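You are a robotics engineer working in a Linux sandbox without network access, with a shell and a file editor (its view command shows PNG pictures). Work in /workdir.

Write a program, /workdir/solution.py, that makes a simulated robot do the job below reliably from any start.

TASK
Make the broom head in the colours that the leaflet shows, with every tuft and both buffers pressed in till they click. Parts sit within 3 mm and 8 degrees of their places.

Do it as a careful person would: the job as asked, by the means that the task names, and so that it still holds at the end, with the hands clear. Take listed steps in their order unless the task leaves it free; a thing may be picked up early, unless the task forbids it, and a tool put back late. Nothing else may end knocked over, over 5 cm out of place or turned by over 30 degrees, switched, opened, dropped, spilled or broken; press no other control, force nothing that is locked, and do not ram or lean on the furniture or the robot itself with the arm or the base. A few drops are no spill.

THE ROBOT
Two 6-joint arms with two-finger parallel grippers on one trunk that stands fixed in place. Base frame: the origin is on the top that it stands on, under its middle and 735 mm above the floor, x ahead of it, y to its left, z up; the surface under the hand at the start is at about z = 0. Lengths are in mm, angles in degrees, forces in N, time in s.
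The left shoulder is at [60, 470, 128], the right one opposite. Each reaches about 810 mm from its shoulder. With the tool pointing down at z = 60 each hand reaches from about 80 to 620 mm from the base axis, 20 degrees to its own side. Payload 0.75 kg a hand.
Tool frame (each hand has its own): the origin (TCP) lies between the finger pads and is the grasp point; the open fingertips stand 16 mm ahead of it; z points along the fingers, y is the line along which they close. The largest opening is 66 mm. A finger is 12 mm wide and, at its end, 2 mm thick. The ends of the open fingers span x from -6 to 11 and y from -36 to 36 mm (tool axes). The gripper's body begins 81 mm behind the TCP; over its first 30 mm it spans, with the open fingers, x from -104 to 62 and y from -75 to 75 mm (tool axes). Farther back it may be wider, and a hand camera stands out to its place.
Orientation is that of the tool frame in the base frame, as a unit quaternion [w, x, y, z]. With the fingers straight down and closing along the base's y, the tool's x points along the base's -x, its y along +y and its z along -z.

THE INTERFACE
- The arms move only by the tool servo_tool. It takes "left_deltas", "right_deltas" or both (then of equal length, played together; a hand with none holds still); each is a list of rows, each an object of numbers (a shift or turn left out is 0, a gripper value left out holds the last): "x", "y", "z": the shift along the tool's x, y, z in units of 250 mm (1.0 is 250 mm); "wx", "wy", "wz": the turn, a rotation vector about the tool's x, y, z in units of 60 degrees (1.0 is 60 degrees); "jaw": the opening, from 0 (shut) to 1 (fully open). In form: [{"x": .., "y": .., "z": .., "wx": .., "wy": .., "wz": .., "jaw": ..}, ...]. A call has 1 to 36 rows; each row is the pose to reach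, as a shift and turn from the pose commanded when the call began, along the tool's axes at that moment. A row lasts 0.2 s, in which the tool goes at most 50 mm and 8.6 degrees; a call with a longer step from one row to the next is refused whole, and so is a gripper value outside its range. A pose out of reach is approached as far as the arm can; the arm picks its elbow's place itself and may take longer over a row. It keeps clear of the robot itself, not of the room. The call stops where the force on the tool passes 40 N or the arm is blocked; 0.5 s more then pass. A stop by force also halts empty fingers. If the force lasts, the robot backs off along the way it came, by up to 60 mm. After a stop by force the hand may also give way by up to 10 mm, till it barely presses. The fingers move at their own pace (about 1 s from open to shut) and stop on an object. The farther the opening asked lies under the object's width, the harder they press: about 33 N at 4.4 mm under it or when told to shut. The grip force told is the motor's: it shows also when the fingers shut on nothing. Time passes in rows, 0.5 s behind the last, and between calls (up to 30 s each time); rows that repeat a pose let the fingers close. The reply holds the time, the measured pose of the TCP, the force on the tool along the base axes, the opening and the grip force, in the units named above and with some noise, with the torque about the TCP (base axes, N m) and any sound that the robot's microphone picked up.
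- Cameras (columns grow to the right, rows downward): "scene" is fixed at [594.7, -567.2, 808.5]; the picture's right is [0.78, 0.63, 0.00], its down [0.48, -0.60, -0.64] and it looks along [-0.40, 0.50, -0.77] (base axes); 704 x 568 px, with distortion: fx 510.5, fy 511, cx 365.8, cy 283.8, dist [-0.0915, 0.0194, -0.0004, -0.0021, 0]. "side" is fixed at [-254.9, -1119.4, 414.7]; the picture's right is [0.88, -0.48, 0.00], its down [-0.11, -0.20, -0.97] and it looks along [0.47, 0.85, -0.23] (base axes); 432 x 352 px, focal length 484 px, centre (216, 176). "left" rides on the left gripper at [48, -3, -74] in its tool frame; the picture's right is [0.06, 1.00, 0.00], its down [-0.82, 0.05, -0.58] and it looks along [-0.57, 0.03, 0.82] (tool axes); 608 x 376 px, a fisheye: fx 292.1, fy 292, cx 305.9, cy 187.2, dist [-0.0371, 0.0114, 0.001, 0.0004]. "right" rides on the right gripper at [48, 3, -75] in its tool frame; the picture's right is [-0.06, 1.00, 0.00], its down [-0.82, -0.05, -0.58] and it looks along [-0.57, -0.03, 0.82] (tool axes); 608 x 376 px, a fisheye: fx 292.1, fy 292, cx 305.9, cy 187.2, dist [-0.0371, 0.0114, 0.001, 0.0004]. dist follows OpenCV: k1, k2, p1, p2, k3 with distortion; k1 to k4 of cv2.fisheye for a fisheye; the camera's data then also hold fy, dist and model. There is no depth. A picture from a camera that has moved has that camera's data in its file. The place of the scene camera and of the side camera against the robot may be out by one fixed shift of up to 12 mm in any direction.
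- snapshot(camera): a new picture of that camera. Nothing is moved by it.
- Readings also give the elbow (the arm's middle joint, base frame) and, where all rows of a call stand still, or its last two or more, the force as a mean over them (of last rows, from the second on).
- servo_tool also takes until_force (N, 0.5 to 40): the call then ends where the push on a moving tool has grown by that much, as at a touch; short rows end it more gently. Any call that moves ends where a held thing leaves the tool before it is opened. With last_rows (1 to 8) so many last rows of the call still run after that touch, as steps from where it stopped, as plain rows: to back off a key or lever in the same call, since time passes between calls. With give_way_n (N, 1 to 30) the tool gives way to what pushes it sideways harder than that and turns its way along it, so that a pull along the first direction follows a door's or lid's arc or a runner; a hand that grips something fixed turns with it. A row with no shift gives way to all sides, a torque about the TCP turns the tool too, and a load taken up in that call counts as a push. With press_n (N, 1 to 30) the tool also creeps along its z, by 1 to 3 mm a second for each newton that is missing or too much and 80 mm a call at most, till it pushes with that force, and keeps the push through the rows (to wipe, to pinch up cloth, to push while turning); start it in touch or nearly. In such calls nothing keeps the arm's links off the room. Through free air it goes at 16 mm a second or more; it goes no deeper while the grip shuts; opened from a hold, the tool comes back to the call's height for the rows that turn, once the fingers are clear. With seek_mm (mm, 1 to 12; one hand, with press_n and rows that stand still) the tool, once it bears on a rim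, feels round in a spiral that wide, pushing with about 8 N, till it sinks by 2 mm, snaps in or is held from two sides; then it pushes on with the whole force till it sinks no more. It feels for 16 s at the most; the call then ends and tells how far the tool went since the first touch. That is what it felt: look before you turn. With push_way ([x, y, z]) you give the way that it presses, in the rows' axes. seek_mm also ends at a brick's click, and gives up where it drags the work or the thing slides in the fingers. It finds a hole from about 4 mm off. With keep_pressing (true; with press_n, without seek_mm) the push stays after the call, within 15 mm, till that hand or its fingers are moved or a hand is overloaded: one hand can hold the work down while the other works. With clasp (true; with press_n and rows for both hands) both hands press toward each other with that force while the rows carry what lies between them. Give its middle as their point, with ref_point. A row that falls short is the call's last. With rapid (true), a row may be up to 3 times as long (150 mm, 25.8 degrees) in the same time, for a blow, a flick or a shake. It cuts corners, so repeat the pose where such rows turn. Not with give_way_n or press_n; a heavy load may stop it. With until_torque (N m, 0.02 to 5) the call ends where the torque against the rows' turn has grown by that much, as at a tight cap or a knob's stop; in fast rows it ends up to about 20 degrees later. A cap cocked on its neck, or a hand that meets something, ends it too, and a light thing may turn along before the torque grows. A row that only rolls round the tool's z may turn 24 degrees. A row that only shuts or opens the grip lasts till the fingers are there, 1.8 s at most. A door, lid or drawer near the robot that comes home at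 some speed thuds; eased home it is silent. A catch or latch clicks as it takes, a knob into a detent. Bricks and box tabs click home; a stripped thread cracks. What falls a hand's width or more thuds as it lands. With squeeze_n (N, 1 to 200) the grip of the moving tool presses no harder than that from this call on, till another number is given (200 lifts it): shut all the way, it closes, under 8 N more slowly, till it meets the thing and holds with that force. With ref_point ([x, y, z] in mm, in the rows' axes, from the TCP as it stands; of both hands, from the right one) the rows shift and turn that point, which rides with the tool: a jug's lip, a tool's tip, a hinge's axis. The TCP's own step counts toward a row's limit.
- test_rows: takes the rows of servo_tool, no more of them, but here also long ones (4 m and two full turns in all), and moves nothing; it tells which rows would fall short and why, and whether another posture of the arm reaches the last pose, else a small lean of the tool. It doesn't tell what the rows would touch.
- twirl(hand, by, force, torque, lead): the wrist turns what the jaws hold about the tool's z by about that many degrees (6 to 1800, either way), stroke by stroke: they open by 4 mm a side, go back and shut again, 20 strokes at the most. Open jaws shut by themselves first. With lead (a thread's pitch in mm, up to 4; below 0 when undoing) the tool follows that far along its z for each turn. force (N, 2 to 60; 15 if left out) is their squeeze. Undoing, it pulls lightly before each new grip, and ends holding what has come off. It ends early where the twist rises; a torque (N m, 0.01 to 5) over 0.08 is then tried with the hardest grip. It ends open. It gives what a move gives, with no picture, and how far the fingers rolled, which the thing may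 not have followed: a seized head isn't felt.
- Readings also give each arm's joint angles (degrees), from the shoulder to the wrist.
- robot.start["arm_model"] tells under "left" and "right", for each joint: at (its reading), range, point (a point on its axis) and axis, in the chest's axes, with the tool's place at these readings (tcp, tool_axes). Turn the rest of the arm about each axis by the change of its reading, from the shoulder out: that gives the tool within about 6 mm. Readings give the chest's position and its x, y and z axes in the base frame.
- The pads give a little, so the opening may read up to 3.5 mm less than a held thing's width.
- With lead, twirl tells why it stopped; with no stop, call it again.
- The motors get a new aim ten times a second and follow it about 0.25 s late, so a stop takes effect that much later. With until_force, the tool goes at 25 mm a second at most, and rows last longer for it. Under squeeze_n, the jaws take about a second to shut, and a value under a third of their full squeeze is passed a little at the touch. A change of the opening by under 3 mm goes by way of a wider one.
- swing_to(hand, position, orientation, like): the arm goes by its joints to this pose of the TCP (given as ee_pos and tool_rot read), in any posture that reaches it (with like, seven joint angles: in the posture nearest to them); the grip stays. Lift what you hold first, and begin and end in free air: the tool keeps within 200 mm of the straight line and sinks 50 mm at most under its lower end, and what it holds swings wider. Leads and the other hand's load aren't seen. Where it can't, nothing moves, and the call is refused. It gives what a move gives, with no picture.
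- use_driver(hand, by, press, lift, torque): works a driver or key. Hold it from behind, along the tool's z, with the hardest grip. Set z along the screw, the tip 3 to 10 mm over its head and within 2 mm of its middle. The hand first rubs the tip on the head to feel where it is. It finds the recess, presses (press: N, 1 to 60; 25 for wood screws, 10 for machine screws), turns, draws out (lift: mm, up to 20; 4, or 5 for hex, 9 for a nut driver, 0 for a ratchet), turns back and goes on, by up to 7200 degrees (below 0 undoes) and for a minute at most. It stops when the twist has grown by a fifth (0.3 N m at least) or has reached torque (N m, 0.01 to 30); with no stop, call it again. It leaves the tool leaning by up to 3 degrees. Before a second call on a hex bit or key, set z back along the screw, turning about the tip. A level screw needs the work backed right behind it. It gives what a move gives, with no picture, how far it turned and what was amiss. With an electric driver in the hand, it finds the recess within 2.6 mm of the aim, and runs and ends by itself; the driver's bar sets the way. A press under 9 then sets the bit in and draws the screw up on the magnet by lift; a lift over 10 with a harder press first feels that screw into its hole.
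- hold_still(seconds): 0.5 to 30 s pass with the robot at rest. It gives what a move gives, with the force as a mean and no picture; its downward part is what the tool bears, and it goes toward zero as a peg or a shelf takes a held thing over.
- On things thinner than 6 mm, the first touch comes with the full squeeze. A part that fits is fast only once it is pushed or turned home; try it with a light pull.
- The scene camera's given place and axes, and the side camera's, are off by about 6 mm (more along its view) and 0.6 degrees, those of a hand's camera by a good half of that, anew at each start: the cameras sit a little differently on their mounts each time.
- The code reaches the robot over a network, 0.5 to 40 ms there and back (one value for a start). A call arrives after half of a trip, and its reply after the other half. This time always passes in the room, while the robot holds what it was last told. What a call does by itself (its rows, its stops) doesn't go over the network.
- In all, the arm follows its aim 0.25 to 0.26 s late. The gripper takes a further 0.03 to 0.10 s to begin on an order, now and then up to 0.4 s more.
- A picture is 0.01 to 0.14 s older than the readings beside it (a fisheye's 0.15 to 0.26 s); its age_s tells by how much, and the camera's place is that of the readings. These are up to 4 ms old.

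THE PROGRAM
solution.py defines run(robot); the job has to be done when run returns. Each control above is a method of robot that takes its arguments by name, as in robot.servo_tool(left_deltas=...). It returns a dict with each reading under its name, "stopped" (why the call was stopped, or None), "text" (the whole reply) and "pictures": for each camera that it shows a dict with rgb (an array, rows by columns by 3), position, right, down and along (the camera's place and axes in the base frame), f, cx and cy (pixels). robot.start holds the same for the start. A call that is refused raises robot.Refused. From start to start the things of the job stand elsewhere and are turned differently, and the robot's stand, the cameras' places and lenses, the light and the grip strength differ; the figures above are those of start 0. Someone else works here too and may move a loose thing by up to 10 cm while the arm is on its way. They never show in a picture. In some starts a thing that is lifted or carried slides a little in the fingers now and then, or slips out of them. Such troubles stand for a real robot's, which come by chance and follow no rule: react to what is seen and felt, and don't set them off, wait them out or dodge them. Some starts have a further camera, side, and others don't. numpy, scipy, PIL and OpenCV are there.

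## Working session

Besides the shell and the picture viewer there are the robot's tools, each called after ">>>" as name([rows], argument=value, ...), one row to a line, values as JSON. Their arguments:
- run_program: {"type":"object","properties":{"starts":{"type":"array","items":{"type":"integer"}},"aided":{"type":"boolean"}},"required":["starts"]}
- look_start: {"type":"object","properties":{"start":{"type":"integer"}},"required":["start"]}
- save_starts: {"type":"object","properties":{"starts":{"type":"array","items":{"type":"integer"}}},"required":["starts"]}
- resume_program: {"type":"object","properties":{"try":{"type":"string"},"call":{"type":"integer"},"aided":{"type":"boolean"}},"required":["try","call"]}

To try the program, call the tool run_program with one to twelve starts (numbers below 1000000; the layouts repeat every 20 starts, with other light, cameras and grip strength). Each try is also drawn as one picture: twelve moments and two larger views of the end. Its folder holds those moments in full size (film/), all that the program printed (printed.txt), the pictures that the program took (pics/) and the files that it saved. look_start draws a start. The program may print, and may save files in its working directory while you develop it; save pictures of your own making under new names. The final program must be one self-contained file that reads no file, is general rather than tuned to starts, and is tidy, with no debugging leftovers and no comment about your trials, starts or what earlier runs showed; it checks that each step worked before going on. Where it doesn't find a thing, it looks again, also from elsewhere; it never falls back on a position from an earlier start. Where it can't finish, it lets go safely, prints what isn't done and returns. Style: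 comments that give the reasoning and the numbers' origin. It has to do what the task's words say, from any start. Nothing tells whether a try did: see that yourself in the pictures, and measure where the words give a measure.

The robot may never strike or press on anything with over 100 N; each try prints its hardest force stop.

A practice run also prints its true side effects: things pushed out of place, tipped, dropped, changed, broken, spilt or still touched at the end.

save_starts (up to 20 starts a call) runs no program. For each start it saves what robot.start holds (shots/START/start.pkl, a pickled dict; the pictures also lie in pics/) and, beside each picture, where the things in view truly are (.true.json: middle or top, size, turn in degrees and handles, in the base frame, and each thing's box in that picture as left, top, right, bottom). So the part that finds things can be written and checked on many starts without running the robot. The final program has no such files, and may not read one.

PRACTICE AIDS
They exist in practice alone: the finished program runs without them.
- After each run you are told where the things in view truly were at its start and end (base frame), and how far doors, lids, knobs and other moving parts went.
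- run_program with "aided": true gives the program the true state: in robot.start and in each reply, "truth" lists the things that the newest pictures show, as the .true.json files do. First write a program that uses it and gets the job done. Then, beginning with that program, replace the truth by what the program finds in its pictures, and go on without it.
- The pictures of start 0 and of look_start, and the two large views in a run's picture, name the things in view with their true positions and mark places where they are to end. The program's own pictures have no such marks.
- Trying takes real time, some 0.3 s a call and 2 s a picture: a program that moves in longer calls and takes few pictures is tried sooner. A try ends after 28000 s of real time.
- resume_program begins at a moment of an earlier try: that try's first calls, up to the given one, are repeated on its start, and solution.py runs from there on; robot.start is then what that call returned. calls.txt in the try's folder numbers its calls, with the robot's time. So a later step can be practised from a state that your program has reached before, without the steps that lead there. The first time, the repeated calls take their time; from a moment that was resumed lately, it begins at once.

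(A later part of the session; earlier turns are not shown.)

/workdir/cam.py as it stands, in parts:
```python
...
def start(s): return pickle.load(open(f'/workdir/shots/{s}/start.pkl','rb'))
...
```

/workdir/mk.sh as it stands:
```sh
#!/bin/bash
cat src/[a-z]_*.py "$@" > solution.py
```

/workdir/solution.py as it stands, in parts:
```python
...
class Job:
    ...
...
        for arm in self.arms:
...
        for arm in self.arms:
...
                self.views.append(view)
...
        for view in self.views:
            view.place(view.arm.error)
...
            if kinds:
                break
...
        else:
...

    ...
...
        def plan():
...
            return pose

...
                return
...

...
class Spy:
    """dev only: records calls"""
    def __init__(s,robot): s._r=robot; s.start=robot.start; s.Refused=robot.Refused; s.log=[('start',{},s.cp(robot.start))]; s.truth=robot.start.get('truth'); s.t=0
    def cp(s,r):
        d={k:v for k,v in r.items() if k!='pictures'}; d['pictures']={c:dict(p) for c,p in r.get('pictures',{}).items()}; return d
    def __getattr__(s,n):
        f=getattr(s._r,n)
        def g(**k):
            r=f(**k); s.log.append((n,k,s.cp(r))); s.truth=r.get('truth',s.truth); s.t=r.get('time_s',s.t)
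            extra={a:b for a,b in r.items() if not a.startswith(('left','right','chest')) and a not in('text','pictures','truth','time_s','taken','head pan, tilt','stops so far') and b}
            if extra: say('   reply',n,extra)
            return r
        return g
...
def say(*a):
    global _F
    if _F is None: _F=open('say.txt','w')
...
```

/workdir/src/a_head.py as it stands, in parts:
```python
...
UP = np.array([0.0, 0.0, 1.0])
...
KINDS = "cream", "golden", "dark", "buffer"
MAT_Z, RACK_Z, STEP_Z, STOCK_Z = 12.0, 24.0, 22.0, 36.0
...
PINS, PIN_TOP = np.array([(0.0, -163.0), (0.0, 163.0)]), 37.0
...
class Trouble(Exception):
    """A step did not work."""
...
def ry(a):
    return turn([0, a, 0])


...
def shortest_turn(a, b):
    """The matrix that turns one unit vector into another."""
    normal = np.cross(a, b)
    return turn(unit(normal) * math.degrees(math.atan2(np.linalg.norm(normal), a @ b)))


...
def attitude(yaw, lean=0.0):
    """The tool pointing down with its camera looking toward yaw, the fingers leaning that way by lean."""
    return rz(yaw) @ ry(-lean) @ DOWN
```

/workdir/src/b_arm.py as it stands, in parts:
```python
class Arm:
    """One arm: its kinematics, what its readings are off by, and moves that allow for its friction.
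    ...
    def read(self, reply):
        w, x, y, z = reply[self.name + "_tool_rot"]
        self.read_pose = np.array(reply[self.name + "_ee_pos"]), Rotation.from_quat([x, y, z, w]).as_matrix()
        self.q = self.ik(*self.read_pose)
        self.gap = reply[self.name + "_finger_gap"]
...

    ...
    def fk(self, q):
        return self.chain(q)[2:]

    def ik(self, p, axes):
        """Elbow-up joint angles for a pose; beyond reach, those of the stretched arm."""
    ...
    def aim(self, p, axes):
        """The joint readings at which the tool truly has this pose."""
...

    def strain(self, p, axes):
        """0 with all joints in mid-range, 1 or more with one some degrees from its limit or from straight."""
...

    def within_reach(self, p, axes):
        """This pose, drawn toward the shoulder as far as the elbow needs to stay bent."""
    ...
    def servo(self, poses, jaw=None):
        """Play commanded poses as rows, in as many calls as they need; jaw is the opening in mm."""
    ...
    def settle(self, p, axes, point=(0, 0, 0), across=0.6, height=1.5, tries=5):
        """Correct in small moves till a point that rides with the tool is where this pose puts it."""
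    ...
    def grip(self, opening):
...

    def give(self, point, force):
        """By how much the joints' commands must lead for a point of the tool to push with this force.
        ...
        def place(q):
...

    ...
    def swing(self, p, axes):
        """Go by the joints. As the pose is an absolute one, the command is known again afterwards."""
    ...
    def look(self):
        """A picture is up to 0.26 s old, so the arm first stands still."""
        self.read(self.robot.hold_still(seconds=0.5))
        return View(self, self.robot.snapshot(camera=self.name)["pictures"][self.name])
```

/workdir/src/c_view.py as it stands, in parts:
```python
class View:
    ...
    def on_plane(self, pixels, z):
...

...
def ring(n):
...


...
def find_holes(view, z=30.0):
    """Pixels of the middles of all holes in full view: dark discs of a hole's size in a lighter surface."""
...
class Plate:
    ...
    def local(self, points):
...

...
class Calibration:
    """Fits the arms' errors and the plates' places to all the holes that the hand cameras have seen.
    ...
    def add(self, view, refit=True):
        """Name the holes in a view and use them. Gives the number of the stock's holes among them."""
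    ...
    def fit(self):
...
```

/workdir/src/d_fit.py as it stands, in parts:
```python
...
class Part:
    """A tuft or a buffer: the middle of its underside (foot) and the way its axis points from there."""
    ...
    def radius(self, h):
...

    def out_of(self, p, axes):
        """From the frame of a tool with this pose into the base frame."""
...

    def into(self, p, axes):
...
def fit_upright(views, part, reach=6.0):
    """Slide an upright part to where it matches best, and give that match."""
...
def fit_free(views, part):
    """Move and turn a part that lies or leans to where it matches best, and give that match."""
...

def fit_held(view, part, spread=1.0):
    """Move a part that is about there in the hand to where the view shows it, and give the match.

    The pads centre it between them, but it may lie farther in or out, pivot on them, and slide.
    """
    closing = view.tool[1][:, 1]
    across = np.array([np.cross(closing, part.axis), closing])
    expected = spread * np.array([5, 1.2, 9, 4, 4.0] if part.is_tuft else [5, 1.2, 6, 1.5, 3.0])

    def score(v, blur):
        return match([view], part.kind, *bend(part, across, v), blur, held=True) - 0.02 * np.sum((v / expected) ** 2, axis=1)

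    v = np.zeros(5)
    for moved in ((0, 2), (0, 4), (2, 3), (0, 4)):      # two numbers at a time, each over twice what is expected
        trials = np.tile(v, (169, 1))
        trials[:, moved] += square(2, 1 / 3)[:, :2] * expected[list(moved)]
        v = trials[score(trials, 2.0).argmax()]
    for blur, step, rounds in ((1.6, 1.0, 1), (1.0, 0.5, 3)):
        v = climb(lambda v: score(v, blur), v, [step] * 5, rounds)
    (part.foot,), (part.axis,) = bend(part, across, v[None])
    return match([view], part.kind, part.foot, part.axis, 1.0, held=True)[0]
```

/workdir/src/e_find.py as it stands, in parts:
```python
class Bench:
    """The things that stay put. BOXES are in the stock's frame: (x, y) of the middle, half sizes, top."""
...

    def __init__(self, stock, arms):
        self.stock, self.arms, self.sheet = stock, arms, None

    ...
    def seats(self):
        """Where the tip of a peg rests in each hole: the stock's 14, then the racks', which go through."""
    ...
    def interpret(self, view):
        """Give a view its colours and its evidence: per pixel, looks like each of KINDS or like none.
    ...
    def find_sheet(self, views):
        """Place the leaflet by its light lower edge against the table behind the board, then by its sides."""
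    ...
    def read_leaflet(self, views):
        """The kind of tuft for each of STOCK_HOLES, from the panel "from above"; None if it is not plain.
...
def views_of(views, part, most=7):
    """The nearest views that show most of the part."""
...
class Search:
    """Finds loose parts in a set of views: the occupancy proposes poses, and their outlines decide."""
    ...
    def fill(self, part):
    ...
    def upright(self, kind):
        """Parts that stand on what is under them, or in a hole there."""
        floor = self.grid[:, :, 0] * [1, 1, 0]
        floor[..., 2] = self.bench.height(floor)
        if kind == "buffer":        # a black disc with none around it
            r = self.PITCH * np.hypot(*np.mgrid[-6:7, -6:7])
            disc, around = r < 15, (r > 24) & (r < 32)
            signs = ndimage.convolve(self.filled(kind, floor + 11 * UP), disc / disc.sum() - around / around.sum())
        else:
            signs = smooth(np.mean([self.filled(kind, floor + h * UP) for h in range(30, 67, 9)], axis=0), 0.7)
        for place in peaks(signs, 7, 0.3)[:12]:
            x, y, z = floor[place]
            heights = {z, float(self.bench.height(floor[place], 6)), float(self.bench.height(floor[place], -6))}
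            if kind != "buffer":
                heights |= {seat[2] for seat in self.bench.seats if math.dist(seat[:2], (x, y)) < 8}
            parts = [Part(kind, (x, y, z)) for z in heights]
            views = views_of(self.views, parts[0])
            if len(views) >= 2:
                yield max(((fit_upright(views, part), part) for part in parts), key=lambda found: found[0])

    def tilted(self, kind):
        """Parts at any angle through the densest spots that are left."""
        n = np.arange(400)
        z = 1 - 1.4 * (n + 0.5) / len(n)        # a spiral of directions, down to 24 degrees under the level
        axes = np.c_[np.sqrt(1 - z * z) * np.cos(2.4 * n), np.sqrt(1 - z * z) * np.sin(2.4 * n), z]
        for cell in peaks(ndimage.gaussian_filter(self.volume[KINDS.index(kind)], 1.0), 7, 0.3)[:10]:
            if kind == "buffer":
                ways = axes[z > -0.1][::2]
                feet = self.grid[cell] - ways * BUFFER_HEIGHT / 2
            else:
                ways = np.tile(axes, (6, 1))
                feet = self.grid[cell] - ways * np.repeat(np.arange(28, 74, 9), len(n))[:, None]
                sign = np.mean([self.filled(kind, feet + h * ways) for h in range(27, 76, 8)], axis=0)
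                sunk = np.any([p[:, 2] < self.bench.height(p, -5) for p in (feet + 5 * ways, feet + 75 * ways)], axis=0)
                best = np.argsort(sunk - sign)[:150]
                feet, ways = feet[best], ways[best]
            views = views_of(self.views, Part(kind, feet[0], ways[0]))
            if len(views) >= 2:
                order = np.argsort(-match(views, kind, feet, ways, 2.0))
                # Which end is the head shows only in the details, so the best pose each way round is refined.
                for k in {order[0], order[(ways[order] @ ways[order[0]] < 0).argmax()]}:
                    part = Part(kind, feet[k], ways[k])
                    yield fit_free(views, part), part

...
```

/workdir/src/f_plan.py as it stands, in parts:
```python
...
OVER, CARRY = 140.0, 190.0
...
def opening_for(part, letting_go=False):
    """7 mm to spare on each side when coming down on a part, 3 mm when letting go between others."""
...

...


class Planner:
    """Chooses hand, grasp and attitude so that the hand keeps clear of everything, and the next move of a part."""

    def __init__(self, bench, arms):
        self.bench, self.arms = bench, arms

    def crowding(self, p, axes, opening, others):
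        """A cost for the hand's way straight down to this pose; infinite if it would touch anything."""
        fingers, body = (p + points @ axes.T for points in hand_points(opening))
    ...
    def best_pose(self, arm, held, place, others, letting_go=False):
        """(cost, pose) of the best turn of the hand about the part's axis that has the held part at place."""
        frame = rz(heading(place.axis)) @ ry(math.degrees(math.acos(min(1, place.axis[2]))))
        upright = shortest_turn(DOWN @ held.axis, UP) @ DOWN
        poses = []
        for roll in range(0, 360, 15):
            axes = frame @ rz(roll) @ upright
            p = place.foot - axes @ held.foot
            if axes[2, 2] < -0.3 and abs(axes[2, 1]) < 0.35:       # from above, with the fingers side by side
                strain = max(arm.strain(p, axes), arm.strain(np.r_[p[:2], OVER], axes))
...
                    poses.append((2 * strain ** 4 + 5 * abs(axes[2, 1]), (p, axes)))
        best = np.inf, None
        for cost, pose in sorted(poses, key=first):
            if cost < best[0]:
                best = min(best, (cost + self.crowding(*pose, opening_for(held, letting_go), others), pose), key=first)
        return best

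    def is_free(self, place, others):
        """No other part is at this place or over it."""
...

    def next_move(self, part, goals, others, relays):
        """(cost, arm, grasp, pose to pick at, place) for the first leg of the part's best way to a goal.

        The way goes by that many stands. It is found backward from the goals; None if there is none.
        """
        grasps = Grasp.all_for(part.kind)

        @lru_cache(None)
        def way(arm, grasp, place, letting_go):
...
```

```bash
cd /workdir && python3 - <<'E'
p='src/f_plan.py'; s=open(p).read()
s=s.replace('''                if strain < 1:
''','''                if strain < 1 and arm.strain(*arm.within_reach(np.r_[p[:2], CARRY], axes)) < 1.05:
''')
s=s.replace('''class Planner:''','''def aligned(held, place, axes):
    """The pose nearest to this attitude that has the held part at place."""
    axes = shortest_turn(axes @ held.axis, place.axis) @ axes
    return place.foot - axes @ held.foot, axes


class Planner:''')
open(p,'w').write(s)
p='src/e_find.py'; s=open(p).read()
s=s.replace("DBG=[]\n","").replace("                DBG.append((quality, self.fill(part), part))\n","").replace("        self.dbg = fits.max(), middle, red, blue, picture\n","")
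open(p,'w').write(s)
E
cat > src/g_job.py <<'E'
# Poses for the left hand's camera, mirrored for the right: x from the stock, y, z, yaw and lean.
FIRST_LOOKS = (215, 20, 215), (215, -40, 240), (250, 80, 240), (180, 20, 260), (290, 20, 260)
CALIBRATION_LOOKS = (0, 30, 150, -50, 0), (-20, 60, 150, -30, 20), (10, 60, 170, 50, -10), (70, 200, 200, 0, 0), (100, 260, 170, -20, 10)
STATIONS = ((45, 40, 220, 0), (95, 100, 220, 0), (45, 160, 220, 0), (45, 220, 220, -45), (145, 220, 220, -45),
            (145, 220, 220, 0), (65, 230, 220, 0), (95, 280, 220, 45), (195, 280, 220, 45), (195, 280, 220, 90),
            (45, 340, 220, 0), (45, 460, 220, 0), (145, 400, 270, -90), (245, 400, 270, -90))


class Job:
    def __init__(self, robot):
        self.arms = [Arm(robot, "left"), Arm(robot, "right")]
        self.calibration = Calibration(self.arms)
        self.bench = self.planner = None
        self.seats, self.placed, self.loose = [], [], []
        self.busy = None        # the arm that is over the work
        self.held = None        # what it holds, in its tool's frame
        self.views = []         # pictures of the loose parts as they are now

    # Moving about

    @staticmethod
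    def parked(arm):
        return np.array([300, 450 * arm.side, 280.0]), attitude(0)

    def use(self, arm):
        """Only one arm is over the work at a time."""
        if self.busy not in (None, arm):
            self.travel(self.busy, *self.parked(self.busy))
        self.busy = arm

    def travel(self, arm, p, axes, jaw=None):
        """Rise, cross above the tufts and come down to a pose. The hand turns well short of the leaflet."""
        self.use(arm)
        height = CARRY if self.held and self.held.is_tuft else OVER
        short = [self.calibration.stock.place[0] + 140 if self.calibration.stock else np.inf, np.inf, np.inf]
        ends = [(np.r_[at[:2], max(at[2], height)], turned) for at, turned in (arm.pose, (p, axes))]
        way = [ends[0]] + [(np.minimum(at, short), turned) for at, turned in ends if max(ends[0][0][0], p[0]) > short[0]] + [ends[1]]
        arm.move(*[arm.within_reach(*pose) for pose in way + [(p, axes)]], jaw=jaw)

    @staticmethod
    def rise(arm, z=OVER):
        p, axes = arm.pose
        arm.move(arm.within_reach(np.r_[p[:2], max(p[2], z)], axes), step=25)

    # Looking

    def calibrate(self, arm):
        """Find the stock, then see it and a rack from several sides."""
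        for x, y, z in FIRST_LOOKS:
            self.travel(arm, np.array([x, arm.side * y, z], float), attitude(0))
            if self.calibration.add(arm.look()):
                break
        else:
            raise Trouble("the stock is not to be seen")
        x0, y0 = self.calibration.stock.place[:2]
        for x, y, z, yaw, lean in CALIBRATION_LOOKS:
            arm.move((np.array([x0 + x, y0 + arm.side * y, z]), attitude(arm.side * yaw, lean)))
            self.views.append(arm.look())
            self.calibration.add(self.views[-1])

    def survey(self, arm, nth=0):
        """Pictures of an arm's half of the bench; each further round is taken from other places."""
        shift, spin = ((0, 0, 0), 0) if nth % 2 == 0 else ((-30, 35, -30), -20)
        views = []
        for station in STATIONS:
            p = (np.add(station[:3], shift) + [self.calibration.stock.place[0], 0, 0]) * [1, arm.side, 1]
            pose = p, attitude(arm.side * (station[3] + spin), -20)
            arm.move(pose) if views else self.travel(arm, *pose, jaw=66)
            views.append(arm.look())
        return views

    def get_to_know_the_bench(self):
        for arm in self.arms:
            arm.swing(*self.parked(arm))
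        for arm in self.arms:
            self.calibrate(arm)
            for view in self.survey(arm):
                self.views.append(view)
                self.calibration.add(view, refit=False)
            self.calibration.fit()
        self.bench = Bench(self.calibration.stock, self.arms)
        self.planner = Planner(self.bench, self.arms)
        for view in self.views:
            view.place(view.arm.error)
            self.bench.interpret(view)
        for nth in range(1, 4):
            self.bench.find_sheet(self.views)
            kinds = self.bench.read_leaflet(self.views)
            if kinds:
                break
            self.views += [self.bench.interpret(view) for arm in self.arms for view in self.survey(arm, nth)]
        else:
            raise Trouble("the leaflet could not be read")
        self.seats = [Part(kind, seat) for kind, seat in zip(kinds, self.bench.seats)]
        self.seats += [Part("buffer", self.bench.stock.at([*pin, STEP_Z - STOCK_Z])) for pin in PINS]
        self.take_stock()

    def empty_seats(self, kind):
        return [seat for seat in self.seats if seat.kind == kind and seat not in self.placed]

    def missing(self):
        return {kind: len(self.empty_seats(kind)) - sum(part.kind == kind for part in self.loose) for kind in KINDS}

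    def take_stock(self):
        """Forget the loose parts that the pictures no longer show in their places, and search them for the missing."""
        def still_there(part):
            views = [view for view in views_of(self.views, part, 5) if np.linalg.norm(view.eye - part.foot) < 380]
            return len(views) < 3 or (fit_upright if part.upright else fit_free)(views, part) > 0.55

        self.loose = list(filter(still_there, self.loose))
        if any(self.missing().values()):
            self.loose += Search(self.views, self.bench, self.placed + self.loose).parts(self.missing())

    def search(self, near, nth):
        """Look for what is missing: on the side where it was last, then on the other."""
        for arm in sorted(self.arms, key=lambda arm: -arm.side * near[1]):
            self.views += [self.bench.interpret(view) for view in self.survey(arm, nth)]
            self.take_stock()
            if not any(self.missing().values()):
                return

    # Handling

    def pick(self, arm, part, grasp, axes):
        """Look at the part from just above, as it may have been moved, and take it."""
        self.views = []
        # The fingers hide nothing that lies 14 degrees from their direction, seen from the camera.
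        sight, camera = axes @ ry(-14)[:, 2], axes @ [48, 0, -74]
        middle = part.at(part.length / 2)
        p = middle - camera - sight * (middle[2] - camera[2] - OVER) / sight[2]
        for aside in (0,) if part.upright else (-35, 35):       # only two views tell how high a tilted part is
            self.travel(arm, p + aside * axes[:, 1] * [1, 1, 0], axes, jaw=opening_for(part))
            self.views.append(self.bench.interpret(arm.look()))
        self.loose.remove(part)
        if (fit_upright(self.views, part, 12) if part.upright else fit_free(self.views, part)) < 0.55:
            raise Trouble(f"the {part.kind} part is no longer where it was")
        self.views = []
        p, axes = aligned(grasp.held, part, axes)
        over = arm.within_reach(np.r_[p[:2], OVER], axes)
        arm.move(over, over, (p + 8 * UP, axes), step=20)
        arm.settle(p, axes, across=1.3, height=1.5)
        arm.grip(0)
        self.held = grasp.held
        self.check_grip(arm)

    def check_grip(self, arm):
        """The pads give, so the opening reads up to 3.5 mm under the part's width."""
        if not -7 < arm.gap - 2 * self.held.radius(self.held.length) < 2:
            raise Trouble(f"the {self.held.kind} part is not properly in the hand")

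    def see_held(self, arm):
        """Measure how the part sits in the hand; it may have slid."""
        view = self.bench.interpret(arm.look())
        self.check_grip(arm)
        for spread in (1, 2.5):
            part = self.held.out_of(*view.tool)
            if fit_held(view, part, spread) > 0.6:
                self.held = part.into(*view.tool)
                return view
        raise Trouble(f"the {self.held.kind} part is not to be seen in the hand")

    def drift(self, view, place):
        """How far from their reckoned places this view shows the holes around place."""
        rims = self.bench.seats * [1, 1, 0] + self.bench.height(self.bench.seats)[:, None] * UP
        pixels = find_holes(view)
        shifts = [seen - rim for rim in rims if math.dist(rim[:2], place.foot[:2]) < 65
                  for seen in view.on_plane(pixels, rim[2]) if math.dist(seen, rim) < 6]
        return np.median(shifts, axis=0) if shifts else np.zeros(3)

    def put(self, arm, place):
        """Bring the held part to place. In a seat it has to click; a stand only has to take it."""
        def plan():
            cost, pose = self.planner.best_pose(arm, self.held, place, self.placed + self.loose, letting_go=True)
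            if cost == np.inf:
                raise Trouble(f"no room for the hand with the {place.kind} part")
            return pose

        p, axes = plan()
        if place.is_tuft:       # a tuft that has swung in the fingers must not go down between the others
            self.travel(arm, np.r_[p[:2], CARRY], axes)
            self.see_held(arm)
            p, axes = plan()
        self.travel(arm, np.r_[p[:2], OVER], axes)
        is_seat = place in self.seats
        depth = (PIN_TOP if is_seat and not place.is_tuft else self.bench.height(place.foot)) - place.foot[2]
        # After a second miss the aim goes round a circle, as a peg finds its hole from 2 mm off.
        for aside in [0 * UP] * 2 + list(2.5 * ring(5)):
            view = self.see_held(arm)
            p, axes = aligned(self.held, place, axes)
            p = p + self.drift(view, place) + aside
            if self.press_in(arm, p, axes, max(depth, 0), is_seat):
                self.let_go(arm)
                (self.placed if is_seat else self.loose).append(place if is_seat else Part(place.kind, place.foot, place.axis))
                return
            self.rise(arm)
        raise Trouble(f"the {place.kind} part would not go in")

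    def press_in(self, arm, p, axes, depth, click):
        """Go down to this pose, the last depth mm of it into a hole or onto a pin. Tells whether the part is home."""
        foot, clicks = self.held.foot, arm.clicks

        def left():
            at, turned = arm.pose
            return (at + turned @ foot - p - axes @ foot)[2]

        arm.move(arm.within_reach(np.r_[p[:2], OVER], axes), (p + (depth + 8) * UP, axes), step=15)
        arm.settle(p + (depth + 3) * UP, axes, foot, across=0.5, height=1.2, tries=6)
        arm.move((p + (2 if depth else 0) * UP, axes), step=2.5, in_touch=True)
        if not depth:
            return True
        base = arm.ik(*arm.command)
        for force in (4, 9, 15, 22) if click else (3,):
            if arm.clicks > clicks or (force > 4 and left() > depth - 3):       # the second: it stands on the rim
                break
            arm.servo([arm.fk(base + arm.give(foot, -force * UP))] * 2)
        home = arm.clicks > clicks if click else left() < depth / 2
        # Let the joints' load off first, or the hand would jump as it lets go; 2 N remain so as not to pull.
        arm.servo([arm.fk(arm.q + arm.sag + arm.give(foot, -2 * UP))] * 2)
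        return home

    def let_go(self, arm):
        arm.grip(opening_for(self.held, letting_go=True))
        self.held = None
        self.rise(arm)

    def recover(self):
        """After a trouble: get the hand up, and stand what it still holds somewhere safe."""
        arm = self.busy
        if self.held and arm.gap < 5:
            self.held = None
        if not self.held:
            arm.grip(max(arm.gap, 30))
        self.rise(arm, CARRY)
        arm.swing(*arm.pose)
        if self.held:
            others = self.placed + self.loose
            stands = [(self.planner.best_pose(arm, self.held, stand, others, True)[0] + 3 * (not stand.upright), stand)
                      for stand in self.planner.stands(self.held.kind) if self.planner.is_free(stand, others)]
            self.put(arm, min(stands, key=first)[1])

    def next_move(self, kind):
        """The outermost part goes first, which leaves the ones that both arms reach for the last seats."""
        parts = sorted((part for part in self.loose if part.kind == kind),
                       key=lambda part: -abs(self.bench.stock.local(part.foot)[1]))
        for relays in range(4):
            for part in parts:
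                others = [other for other in self.placed + self.loose if other is not part]
                move = self.planner.next_move(part, self.empty_seats(kind), others, relays)
                if move:
                    return part, *move[1:]
        raise Trouble(f"no {kind} part is found that can be brought to a seat")

    def work(self):
        self.get_to_know_the_bench()
        for kind in KINDS:      # the order of the leaflet's steps
            troubles, near = 0, np.zeros(3)
            while self.empty_seats(kind):
                try:
                    part, arm, grasp, (near, axes), place = self.next_move(kind)
                    self.pick(arm, part, grasp, axes)
                    self.put(arm, place)
                except Trouble as trouble:
                    print(f"Trying again: {trouble}.")
                    troubles += 1
                    if troubles > 5:
                        raise
                    self.recover()
                    self.search(near, troubles - 1)


def run(robot):
    job = Job(robot)
    try:
        job.work()
    except Trouble as trouble:
        print(f"Stopped: {trouble}.")
    job.use(None)
    print(len(job.placed), "placed")
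E
cat > src/dbg.py <<'E'


import pickle, time, traceback, builtins
class Spy:
    """dev only: records calls"""
    def __init__(s,robot): s._r=robot; s.start=robot.start; s.Refused=robot.Refused; s.log=[('start',{},s.cp(robot.start))]; s.truth=robot.start.get('truth'); s.t=0
    def cp(s,r):
        d={k:v for k,v in r.items() if k!='pictures'}; d['pictures']={c:dict(p) for c,p in r.get('pictures',{}).items()}; return d
    def __getattr__(s,n):
        f=getattr(s._r,n)
        def g(**k):
            r=f(**k); s.log.append((n,k,s.cp(r))); s.truth=r.get('truth',s.truth); s.t=r.get('time_s',s.t)
            extra={a:b for a,b in r.items() if not a.startswith(('left','right','chest')) and a not in('text','pictures','truth','time_s','taken','head pan, tilt','stops so far') and b}
            if extra: say('   reply',n,extra)
            return r
        return g
SPY=None; _F=None; KEEP=[]; JOB=None
def fmt(x):
    if isinstance(x,np.ndarray): return np.round(x,2 if np.abs(x).max(initial=0)<=1 else 1).tolist()
    if isinstance(x,(float,np.floating)): return round(float(x),2)
    if isinstance(x,Part): return '%s%s%s'%(x.kind,fmt(x.foot),'' if x.axis[2]==1 else fmt(x.axis))
    if isinstance(x,Arm): return x.name
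    return x
def say(*a):
    global _F
    if _F is None: _F=open('say.txt','w')
    builtins.print('%d %.0fs'%(len(SPY.log)-1,SPY.t),*map(fmt,a),file=_F,flush=True)
def print(*a): say('PRINT',*a); builtins.print(len(SPY.log)-1,*a)
def keep(tag,**k): KEEP.append((len(SPY.log)-1,tag,k))
def T3(p): return (p.kind,p.foot.copy(),p.axis.copy())
def wrap(owner,name,before=None,after=None):
    f=owner[name] if isinstance(owner,dict) else getattr(owner,name)
    def g(*a,**k):
        if before: before(*a,**k)
        r=f(*a,**k)
        if after: after(r,*a,**k)
        return r
    if isinstance(owner,dict): owner[name]=g
    else: setattr(owner,name,g)
def state(j): return dict(err=[a.error for a in j.arms],sag=[a.sag for a in j.arms],plates=[p.place.copy() for p in j.calibration.plates],sheet=j.bench.sheet,seats=[T3(p) for p in j.seats],placed=[j.seats.index(p) for p in j.placed],loose=[T3(p) for p in j.loose],busy=j.busy and j.busy.name,held=j.held and T3(j.held),board=[a.board_colour for a in j.arms])
def near_truth(p):
    c=p.at(p.length/2); T=[t for t in SPY.truth or [] if p.kind in t['name']]
    if not T: return ''
    t=min(T,key=lambda t:math.dist(c,t['centre'])); return 'truth-%s tilt %s'%(fmt(np.array(t['centre'])-c),t['tilt'])
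G=globals(); PICK=[0]; PRE=[None]
wrap(Job,'take_stock',after=lambda r,j:(say('STOCK',j.missing(),*[p for p in j.loose if not p.upright]),keep('stock',**state(j))))
wrap(Job,'next_move',before=lambda j,k:keep('state',**state(j)))
wrap(Job,'pick',before=lambda j,a,p,g,ax:(say('PICK',a,p,'L',g.lean,'q',a.aim(*aligned(g.held,p,ax)).round()),PICK.__setitem__(0,1)),after=lambda r,j,a,*x:say('  gap',a.gap,a.force))
wrap(Job,'put',before=lambda j,a,p:say(' PUT',p))
wrap(Job,'recover',before=lambda j:PICK.__setitem__(0,0))
def _fit(r,v,p,*a):
    if PICK[0]: PICK[0]=0; say('  look',r,p,near_truth(p)); keep('look',part=T3(p),q=r)
wrap(G,'fit_upright',after=_fit); wrap(G,'fit_free',after=_fit)
wrap(G,'fit_held',before=lambda v,p,s:PRE.__setitem__(0,T3(p)),after=lambda r,v,p,s:(say('  held',r,p.into(*v.tool),'gap',v.gap,'q',v.q.round(),near_truth(p)),keep('held',part=T3(p),prior=PRE[0],q=r)))
wrap(Job,'drift',after=lambda r,*a:say('  drift',r))
wrap(Arm,'settle',after=lambda r,a,*x,**k:say('  settle',r,'sag',a.sag))
GOAL=[None]
wrap(Job,'press_in',before=lambda j,a,p,ax,d,c:GOAL.__setitem__(0,p+ax@j.held.foot),after=lambda r,j,a,*x:say('  home',r,j.held.out_of(*a.pose).foot-GOAL[0],a.force))
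wrap(Arm,'give',before=lambda a,pt,f:say('    at',a.pose[0]+a.pose[1]@pt-GOAL[0],'F',a.force,'next',float(-f[2])))
wrap(Job,'__init__',after=lambda r,j,robot:G.__setitem__('JOB',j))
_run=run
def run(robot):
    global SPY
    SPY=Spy(robot)
    try: _run(SPY)
    except Exception: say(traceback.format_exc()); builtins.print(traceback.format_exc()[-600:])
    finally: pickle.dump((SPY.log,KEEP),open('log.pkl','wb'))
E
./mk.sh src/dbg.py && python3 -c "import solution"
```

```text
(no output)
```

>>> run_program(starts=[0,9,14], aided=true)

```text
start 0: the program ran to its end; ended at 802 s after 585 calls; force stops 0; side effects: none; picture: runs/010_start0/film.png
truly, at the start (base frame, mm): cream tuft middle [442.0, 222.0, 52.0], turned -105.0 degrees; cream tuft middle [431.0, 50.0, 52.0], turned -146.0 degrees; cream tuft middle [492.0, -181.0, 52.0], turned 169.0 degrees; cream tuft middle [389.0, 356.0, 52.0], turned -37.0 degrees; cream tuft middle [277.0, 340.0, 52.0], turned -142.0 degrees; cream tuft middle [489.0, 203.0, 52.0], turned -110.0 degrees; golden tuft middle [475.0, -134.0, 52.0], turned 113.0 degrees; golden tuft middle [426.0, -136.0, 52.0], turned 140.0 degrees; golden tuft middle [291.0, -349.0, 52.0], turned -60.0 degrees; golden tuft middle [508.0, -299.0, 52.0], turned -86.0 degrees; dark brown tuft middle [419.0, 3.0, 52.0], turned 23.0 degrees; dark brown tuft middle [422.0, -411.0, 52.0], turned 90.0 degrees; dark brown tuft middle [336.0, -424.0, 52.0], turned -122.0 degrees; dark brown tuft middle [322.0, 185.0, 52.0], turned -77.0 degrees; rubber buffer middle [288.0, 245.0, 20.0], turned -88.0 degrees; rubber buffer middle [316.0, -281.0, 20.0], turned 147.0 degrees
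truly, at the end (base frame, mm): cream tuft middle [280.0, -35.0, 62.0], turned 165.0 degrees; cream tuft middle [238.0, -35.0, 62.0], turned -161.0 degrees; cream tuft middle [280.0, -75.0, 62.0], turned 169.0 degrees; cream tuft middle [280.0, 5.0, 62.0], turned -159.0 degrees; cream tuft middle [238.0, 5.0, 62.0], turned -172.0 degrees; cream tuft middle [238.0, -75.0, 62.0], turned -155.0 degrees; golden tuft middle [280.0, 45.0, 62.0], turned 158.0 degrees; golden tuft middle [238.0, -115.0, 62.0], turned -145.0 degrees; golden tuft middle [280.0, -115.0, 62.0], turned -60.0 degrees; golden tuft middle [238.0, 45.0, 62.0], turned -11.0 degrees; dark brown tuft middle [238.0, 85.0, 62.0], turned -22.0 degrees; dark brown tuft middle [238.0, -155.0, 62.0], turned 164.0 degrees; dark brown tuft middle [280.0, -155.0, 62.0], turned 13.0 degrees; dark brown tuft middle [280.0, 85.0, 62.0], turned -77.0 degrees; rubber buffer middle [259.0, 128.0, 30.0], turned -74.0 degrees; rubber buffer middle [259.0, -198.0, 30.0], turned 118.0 degrees
521 Trying again: the buffer part is not properly in the hand.
585 16 placed

start 9: the program ran to its end; ended at 722 s after 508 calls; force stops 0; side effects: none; picture: runs/010_start9/film.png
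truly, at the start (base frame, mm): cream tuft middle [452.0, 340.0, 52.0], turned -78.0 degrees; cream tuft middle [361.0, 122.0, 52.0], turned 134.0 degrees; cream tuft middle [228.0, -289.0, 52.0], turned 108.0 degrees; cream tuft middle [400.0, 395.0, 52.0], turned -144.0 degrees; cream tuft middle [391.0, 336.0, 52.0], turned -155.0 degrees; cream tuft middle [408.0, -68.0, 52.0], turned -6.0 degrees; golden tuft middle [279.0, 15.0, 52.0], turned -84.0 degrees; golden tuft middle [276.0, -153.0, 52.0], turned 132.0 degrees; golden tuft middle [424.0, -225.0, 52.0], turned 25.0 degrees; golden tuft middle [223.0, -220.0, 52.0], turned -64.0 degrees; dark brown tuft middle [415.0, 151.0, 52.0], turned 148.0 degrees; dark brown tuft middle [278.0, -268.0, 52.0], turned 126.0 degrees; dark brown tuft middle [418.0, -176.0, 52.0], turned -169.0 degrees; dark brown tuft middle [434.0, 77.0, 52.0], turned 123.0 degrees; rubber buffer middle [342.0, 16.0, 20.0], turned 40.0 degrees; rubber buffer middle [429.0, 19.0, 20.0], turned -80.0 degrees
truly, at the end (base frame, mm): cream tuft middle [188.0, 55.0, 62.0], turned -92.0 degrees; cream tuft middle [188.0, 15.0, 62.0], turned 44.0 degrees; cream tuft middle [188.0, -25.0, 62.0], turned 123.0 degrees; cream tuft middle [230.0, 55.0, 62.0], turned 157.0 degrees; cream tuft middle [230.0, -25.0, 62.0], turned 149.0 degrees; cream tuft middle [230.0, 15.0, 62.0], turned 39.0 degrees; golden tuft middle [230.0, 95.0, 62.0], turned -69.0 degrees; golden tuft middle [188.0, -65.0, 62.0], turned 73.0 degrees; golden tuft middle [230.0, -65.0, 62.0], turned 39.0 degrees; golden tuft middle [188.0, 95.0, 62.0], turned -76.0 degrees; dark brown tuft middle [230.0, 135.0, 62.0], turned 104.0 degrees; dark brown tuft middle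 [230.0, -105.0, 62.0], turned 126.0 degrees; dark brown tuft middle [188.0, -105.0, 62.0], turned 160.0 degrees; dark brown tuft middle [188.0, 135.0, 62.0], turned 93.0 degrees; rubber buffer middle [209.0, -148.0, 30.0], turned 40.0 degrees; rubber buffer middle [209.0, 178.0, 30.0], turned -171.0 degrees
508 16 placed

start 14: the program ran to its end; ended at 1090 s after 796 calls; force stops 3, the hardest at 45 N; side effects: broom buffer0 is still touched; picture: runs/010_start14/film.png
truly, at the start (base frame, mm): cream tuft middle [330.0, 71.0, 52.0], turned -76.0 degrees; cream tuft middle [456.0, 285.0, 52.0], turned -85.0 degrees; cream tuft middle [459.0, -315.0, 52.0], turned -56.0 degrees; cream tuft middle [401.0, 448.0, 52.0], turned -60.0 degrees; cream tuft middle [456.0, 224.0, 52.0], turned -18.0 degrees; cream tuft middle [344.0, 476.0, 40.0], turned 80.0 degrees; golden tuft middle [341.0, -15.0, 52.0], turned -82.0 degrees; golden tuft middle [433.0, 169.0, 52.0], turned 173.0 degrees; golden tuft middle [289.0, -148.0, 52.0], turned 149.0 degrees; golden tuft middle [463.0, -161.0, 52.0], turned -102.0 degrees; dark brown tuft middle [406.0, 24.0, 52.0], turned 121.0 degrees; dark brown tuft middle [276.0, -219.0, 52.0], turned -97.0 degrees; dark brown tuft middle [308.0, -322.0, 52.0], turned 41.0 degrees; dark brown tuft middle [292.0, 277.0, 52.0], turned 50.0 degrees; rubber buffer middle [430.0, 87.0, 20.0], turned -153.0 degrees; rubber buffer middle [330.0, 142.0, 20.0], turned -98.0 degrees
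truly, at the end (base frame, mm): cream tuft middle [239.0, 59.0, 67.0], turned -31.0 degrees; cream tuft middle [239.0, 19.0, 68.0], turned -24.0 degrees; cream tuft middle [281.0, 19.0, 68.0], turned -55.0 degrees; cream tuft middle [239.0, 98.0, 66.0], turned -105.0 degrees; cream tuft middle [281.0, 59.0, 67.0], turned -33.0 degrees; cream tuft middle [281.0, 99.0, 66.0], turned 50.0 degrees; golden tuft middle [239.0, 138.0, 65.0], turned -82.0 degrees; golden tuft middle [281.0, 139.0, 65.0], turned 140.0 degrees; golden tuft middle [239.0, -21.0, 69.0], turned 89.0 degrees; golden tuft middle [281.0, -21.0, 69.0], turned -43.0 degrees; dark brown tuft middle [238.0, 178.0, 64.0], turned 91.0 degrees; dark brown tuft middle [239.0, -61.0, 70.0], turned -8.0 degrees; dark brown tuft middle [281.0, -61.0, 70.0], turned 41.0 degrees; dark brown tuft middle [280.0, 179.0, 64.0], turned 50.0 degrees; rubber buffer middle [303.0, -446.0, 270.0], turned -177.0 degrees; rubber buffer middle [259.0, 221.0, 30.0], turned -16.0 degrees
571 Trying again: the right arm was stopped: stopped in row 2 (right hand): the force on the tool passed its limit at 43 N (the readings are from after the stop); the commanded pose is now the measured one.
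634 Trying again: the right arm was stopped: stopped in row 11 (right hand): the held thing left the tool; the commanded pose is now the measured one.
697 Trying again: the right arm was stopped: stopped in row 8 (right hand): the force on the tool passed its limit at 45 N (the readings are from after the stop); the commanded pose is now the measured one.
793 Trying again: the right arm was stopped: stopped in row 8 (right hand): the force on the tool passed its limit at 44 N (the readings are from after the stop); the commanded pose is now the measured one.
795 Stopped: no room for the hand with the buffer part.
796 15 placed
```

```bash
cd /workdir
sed -n 1,45p runs/010_start0/say.txt | cut -c1-210; echo ...; grep -n "PICK right buffer\|PICK left buffer" runs/010_start0/say.txt; sed -n '/PICK .* buffer/,$p' runs/010_start0/say.txt | cut -c1-200
```

```text
123 161s STOCK {'cream': 0, 'golden': 0, 'dark': 0, 'buffer': 0}
123 161s PICK left cream[389.8, 357.8, 12.0] L 14 q [-25.0, -79.0, 109.0, 13.0, 52.0, -63.0]
127 186s   look 0.7 cream[389.4, 358.7, 12.0] truth-[-0.4, -2.7, 0.0] tilt 0
129 189s   settle [0.28, 0.34, -0.78] sag [-0.1, -0.66, -0.56, 0.33, 0.12, -0.5]
130 190s   gap 20.8 [-0.7, -1.4, 2.6]
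130 190s  PUT cream[283.1, 6.5, 22.0]
133 198s   held 0.89 cream[19.3, -1.3, 66.2][-0.21, 0.03, -0.98] gap 20.8 q [-62.0, -55.0, 55.0, -8.0, 79.0, 28.0] truth-[-1.8, -1.4, 0.0] tilt 2
136 200s   held 0.9 cream[17.7, -1.0, 66.3][-0.11, 0.03, -0.99] gap 20.8 q [-63.0, -54.0, 62.0, -6.0, 70.0, 27.0] truth-[-3.1, -3.7, 0.1] tilt 2
136 200s   drift [0.07, -0.25, 0.0]
143 208s   settle [0.39, 0.7, -0.85] sag [-0.2, -1.3, -0.6, 0.1, -0.0, 0.1]
144 210s     at [0.2, -4.5, 11.7] F [-0.2, -2.0, 10.5] next 4.0
145 210s     at [-1.1, -4.6, 4.1] F [0.9, -2.8, 2.5] next 9.0
146 212s     at [-1.3, -2.4, 0.3] F [0.7, -1.4, 6.0] next 15.0
147 212s     at [-1.3, -2.2, -0.0] F [0.4, -0.3, 13.1] next 22.0
148 213s     at [-1.3, -2.1, -0.2] F [1.2, -2.2, 21.9] next 2.0
149 214s   home False [-1.3, -2.1, 0.2] [-0.2, 0.4, 3.6]
152 216s   held 0.93 cream[18.6, 0.9, 63.5][-0.14, -0.01, -0.99] gap 20.8 q [-64.0, -49.0, 52.0, -3.0, 80.0, 25.0] truth-[-2.5, -4.3, -2.4] tilt 8
152 216s   drift [-0.27, 0.34, 0.0]
158 223s   settle [-0.2, 0.41, -0.47] sag [-0.0, -1.2, 0.0, -0.3, -0.5, 0.0]
159 225s     at [0.5, -0.6, 2.9] F [1.1, -1.4, 3.2] next 4.0
160 226s     at [0.4, -0.7, 2.5] F [1.0, -1.5, 11.4] next 9.0
161 227s     at [0.5, -0.7, 2.4] F [-0.7, -0.2, 12.1] next 15.0
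162 228s     at [0.4, -0.3, 2.4] F [-1.5, 2.1, 16.7] next 22.0
163 229s     at [0.4, -0.3, 2.3] F [0.1, 2.7, 25.9] next 2.0
164 230s   home False [0.4, -0.3, 2.6] [0.4, -1.0, 5.4]
167 232s   held 0.98 cream[17.4, -0.1, 63.5][-0.12, 0.0, -0.99] gap 20.8 q [-63.0, -50.0, 56.0, -7.0, 77.0, 27.0] truth-[-2.0, -4.6, -2.4] tilt 4
167 232s   drift [-0.46, 0.46, 0.0]
174 239s   settle [-1.5, -0.4, -2.1] sag [0.04, -0.75, -0.35, 0.21, 0.01, 0.01]
175 241s    reply servo_tool {'heard': 'snap'}
175 241s     at [-2.1, 0.4, 2.9] F [-2.4, 2.0, 8.5] next 2.0
176 242s   home True [-2.1, 1.2, 2.9] [-1.4, 0.6, 4.4]
178 244s PICK left cream[277.8, 341.2, 12.0] L 14 q [-40.0, -94.0, 126.0, 14.0, 55.0, -80.0]
181 251s   look 0.88 cream[278.6, 341.0, 12.0] truth-[-1.6, -1.0, 0.0] tilt 0
185 256s   settle [-0.25, 0.03, 0.47] sag [-0.07, -0.44, -0.47, 0.03, 0.24, -0.2]
186 257s   gap 21.1 [1.7, -1.4, 0.9]
186 257s  PUT cream[241.1, 6.3, 22.0]
189 262s   held 1.01 cream[18.8, 0.3, 68.4][-0.18, -0.0, -0.98] gap 21.1 q [-74.0, -54.0, 53.0, 11.0, 87.0, -75.0] truth-[-1.1, -1.2, -0.2] tilt 2
192 265s   held 1.13 cream[18.7, 0.6, 67.7][-0.17, -0.01, -0.99] gap 21.1 q [-72.0, -51.0, 58.0, 8.0, 80.0, -73.0] truth-[-0.5, -1.6, -1.5] tilt 4
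192 265s   drift [0.22, 0.63, 0.0]
199 272s   settle [0.2, 0.3, 1.5] sag [0.1, -1.2, -0.6, 0.1, 0.0, 0.0]
200 274s     at [0.4, -0.3, 4.7] F [0.2, -0.7, 1.3] next 4.0
201 275s    reply servo_tool {'heard': 'snap'}
201 275s     at [-0.6, -0.7, 1.7] F [1.4, -0.4, 4.3] next 2.0
202 276s   home True [-0.8, -0.8, 1.8] [-0.1, -1.8, 2.4]
204 278s PICK left cream[443.3, 224.4, 12.0] L 14 q [-36.0, -62.0, 86.0, 8.0, 55.0, -41.0]
...
209:490 675s PICK left buffer[289.8, 246.5, 12.0] L 8 q [-40.0, -75.0, 115.0, -12.0, 47.0, 71.0]
222:512 702s PICK right buffer[320.0, -279.4, 12.0] L 8 q [40.0, -75.0, 116.0, -10.0, 47.0, 65.0]
227:566 768s PICK right buffer[250.9, -288.2, 12.0] L 8 q [38.0, -83.0, 126.0, 10.0, 49.0, -85.0]
490 675s PICK left buffer[289.8, 246.5, 12.0] L 8 q [-40.0, -75.0, 115.0, -12.0, 47.0, 71.0]
493 679s   look 0.94 buffer[289.7, 246.6, 12.0] truth-[-1.7, -1.7, 0.0] tilt 0
495 682s   settle [-0.02, -0.23, -0.05] sag [0.02, -0.68, -0.57, 0.13, 0.13, -0.45]
496 684s   gap 34.6 [-0.8, -0.1, 3.9]
496 684s  PUT buffer[261.6, 129.4, 22.0]
499 687s   held 0.92 buffer[4.2, 0.4, 20.8][-0.13, 0.0, -0.99] gap 34.6 q [-57.0, -73.0, 89.0, -6.0, 67.0, 34.0] truth-[-1.4, -0.8, 1.3] tilt 0
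499 687s   drift [0.0, 0.0, 0.0]
506 695s   settle [-0.7, 0.7, -1.2] sag [0.2, -1.1, -0.6, 0.2, -0.0, 0.0]
507 697s     at [0.4, -1.7, 11.1] F [-4.1, 3.0, 14.1] next 4.0
508 698s     at [0.09, -0.79, 0.64] F [-1.9, 0.0, 1.7] next 9.0
509 698s    reply servo_tool {'heard': 'snap'}
509 698s     at [-0.4, -1.1, -0.7] F [-0.9, 0.5, 6.8] next 2.0
510 699s   home True [-0.5, -1.0, -0.7] [-0.8, 0.4, -0.9]
512 702s PICK right buffer[320.0, -279.4, 12.0] L 8 q [40.0, -75.0, 116.0, -10.0, 47.0, 65.0]
516 710s   look 1.01 buffer[319.8, -279.6, 12.0] truth-[-3.9, -1.4, 0.0] tilt 0
520 715s   settle [0.6, -0.7, -1.3] sag [-0.08, -0.63, -0.54, 0.15, 0.0, -0.14]
521 717s PRINT Trying again: the buffer part is not properly in the hand.
566 768s STOCK {'cream': 0, 'golden': 0, 'dark': 0, 'buffer': 0}
566 768s PICK right buffer[250.9, -288.2, 12.0] L 8 q [38.0, -83.0, 126.0, 10.0, 49.0, -85.0]
569 777s   look 1.02 buffer[251.2, -288.8, 12.0] truth-[-4.2, -1.2, 0.0] tilt 0
571 780s   settle [-0.57, 0.75, -0.56] sag [-0.12, -0.32, -0.78, 0.08, 0.26, -0.05]
572 781s   gap 34.3 [0.1, -0.3, 2.6]
572 781s  PUT buffer[263.0, -196.6, 22.0]
575 786s   held 1.0 buffer[5.1, 0.2, 21.0][-0.13, 0.02, -0.99] gap 34.3 q [51.0, -83.0, 102.0, 4.0, 67.0, -38.0] truth-[-3.5, -2.7, 2.6] tilt 1
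575 786s   drift [0.0, 0.0, 0.0]
577 789s   settle [0.45, -0.17, 0.17] sag [0.03, -0.7, -0.52, 0.46, -0.02, -0.5]
578 791s     at [-0.2, 1.2, 1.3] F [0.1, 0.0, 1.3] next 4.0
579 792s     at [-0.2, 1.1, 0.3] F [1.4, 1.7, 1.9] next 9.0
580 792s     at [-0.5, 0.6, -1.4] F [3.2, 2.2, 3.4] next 15.0
581 793s    reply servo_tool {'heard': 'snap'}
581 793s     at [-0.1, 0.7, -2.3] F [1.1, 1.0, 9.3] next 2.0
582 794s   home True [-0.1, 0.8, -2.4] [-0.6, -2.9, 2.4]
585 802s PRINT 16 placed
```

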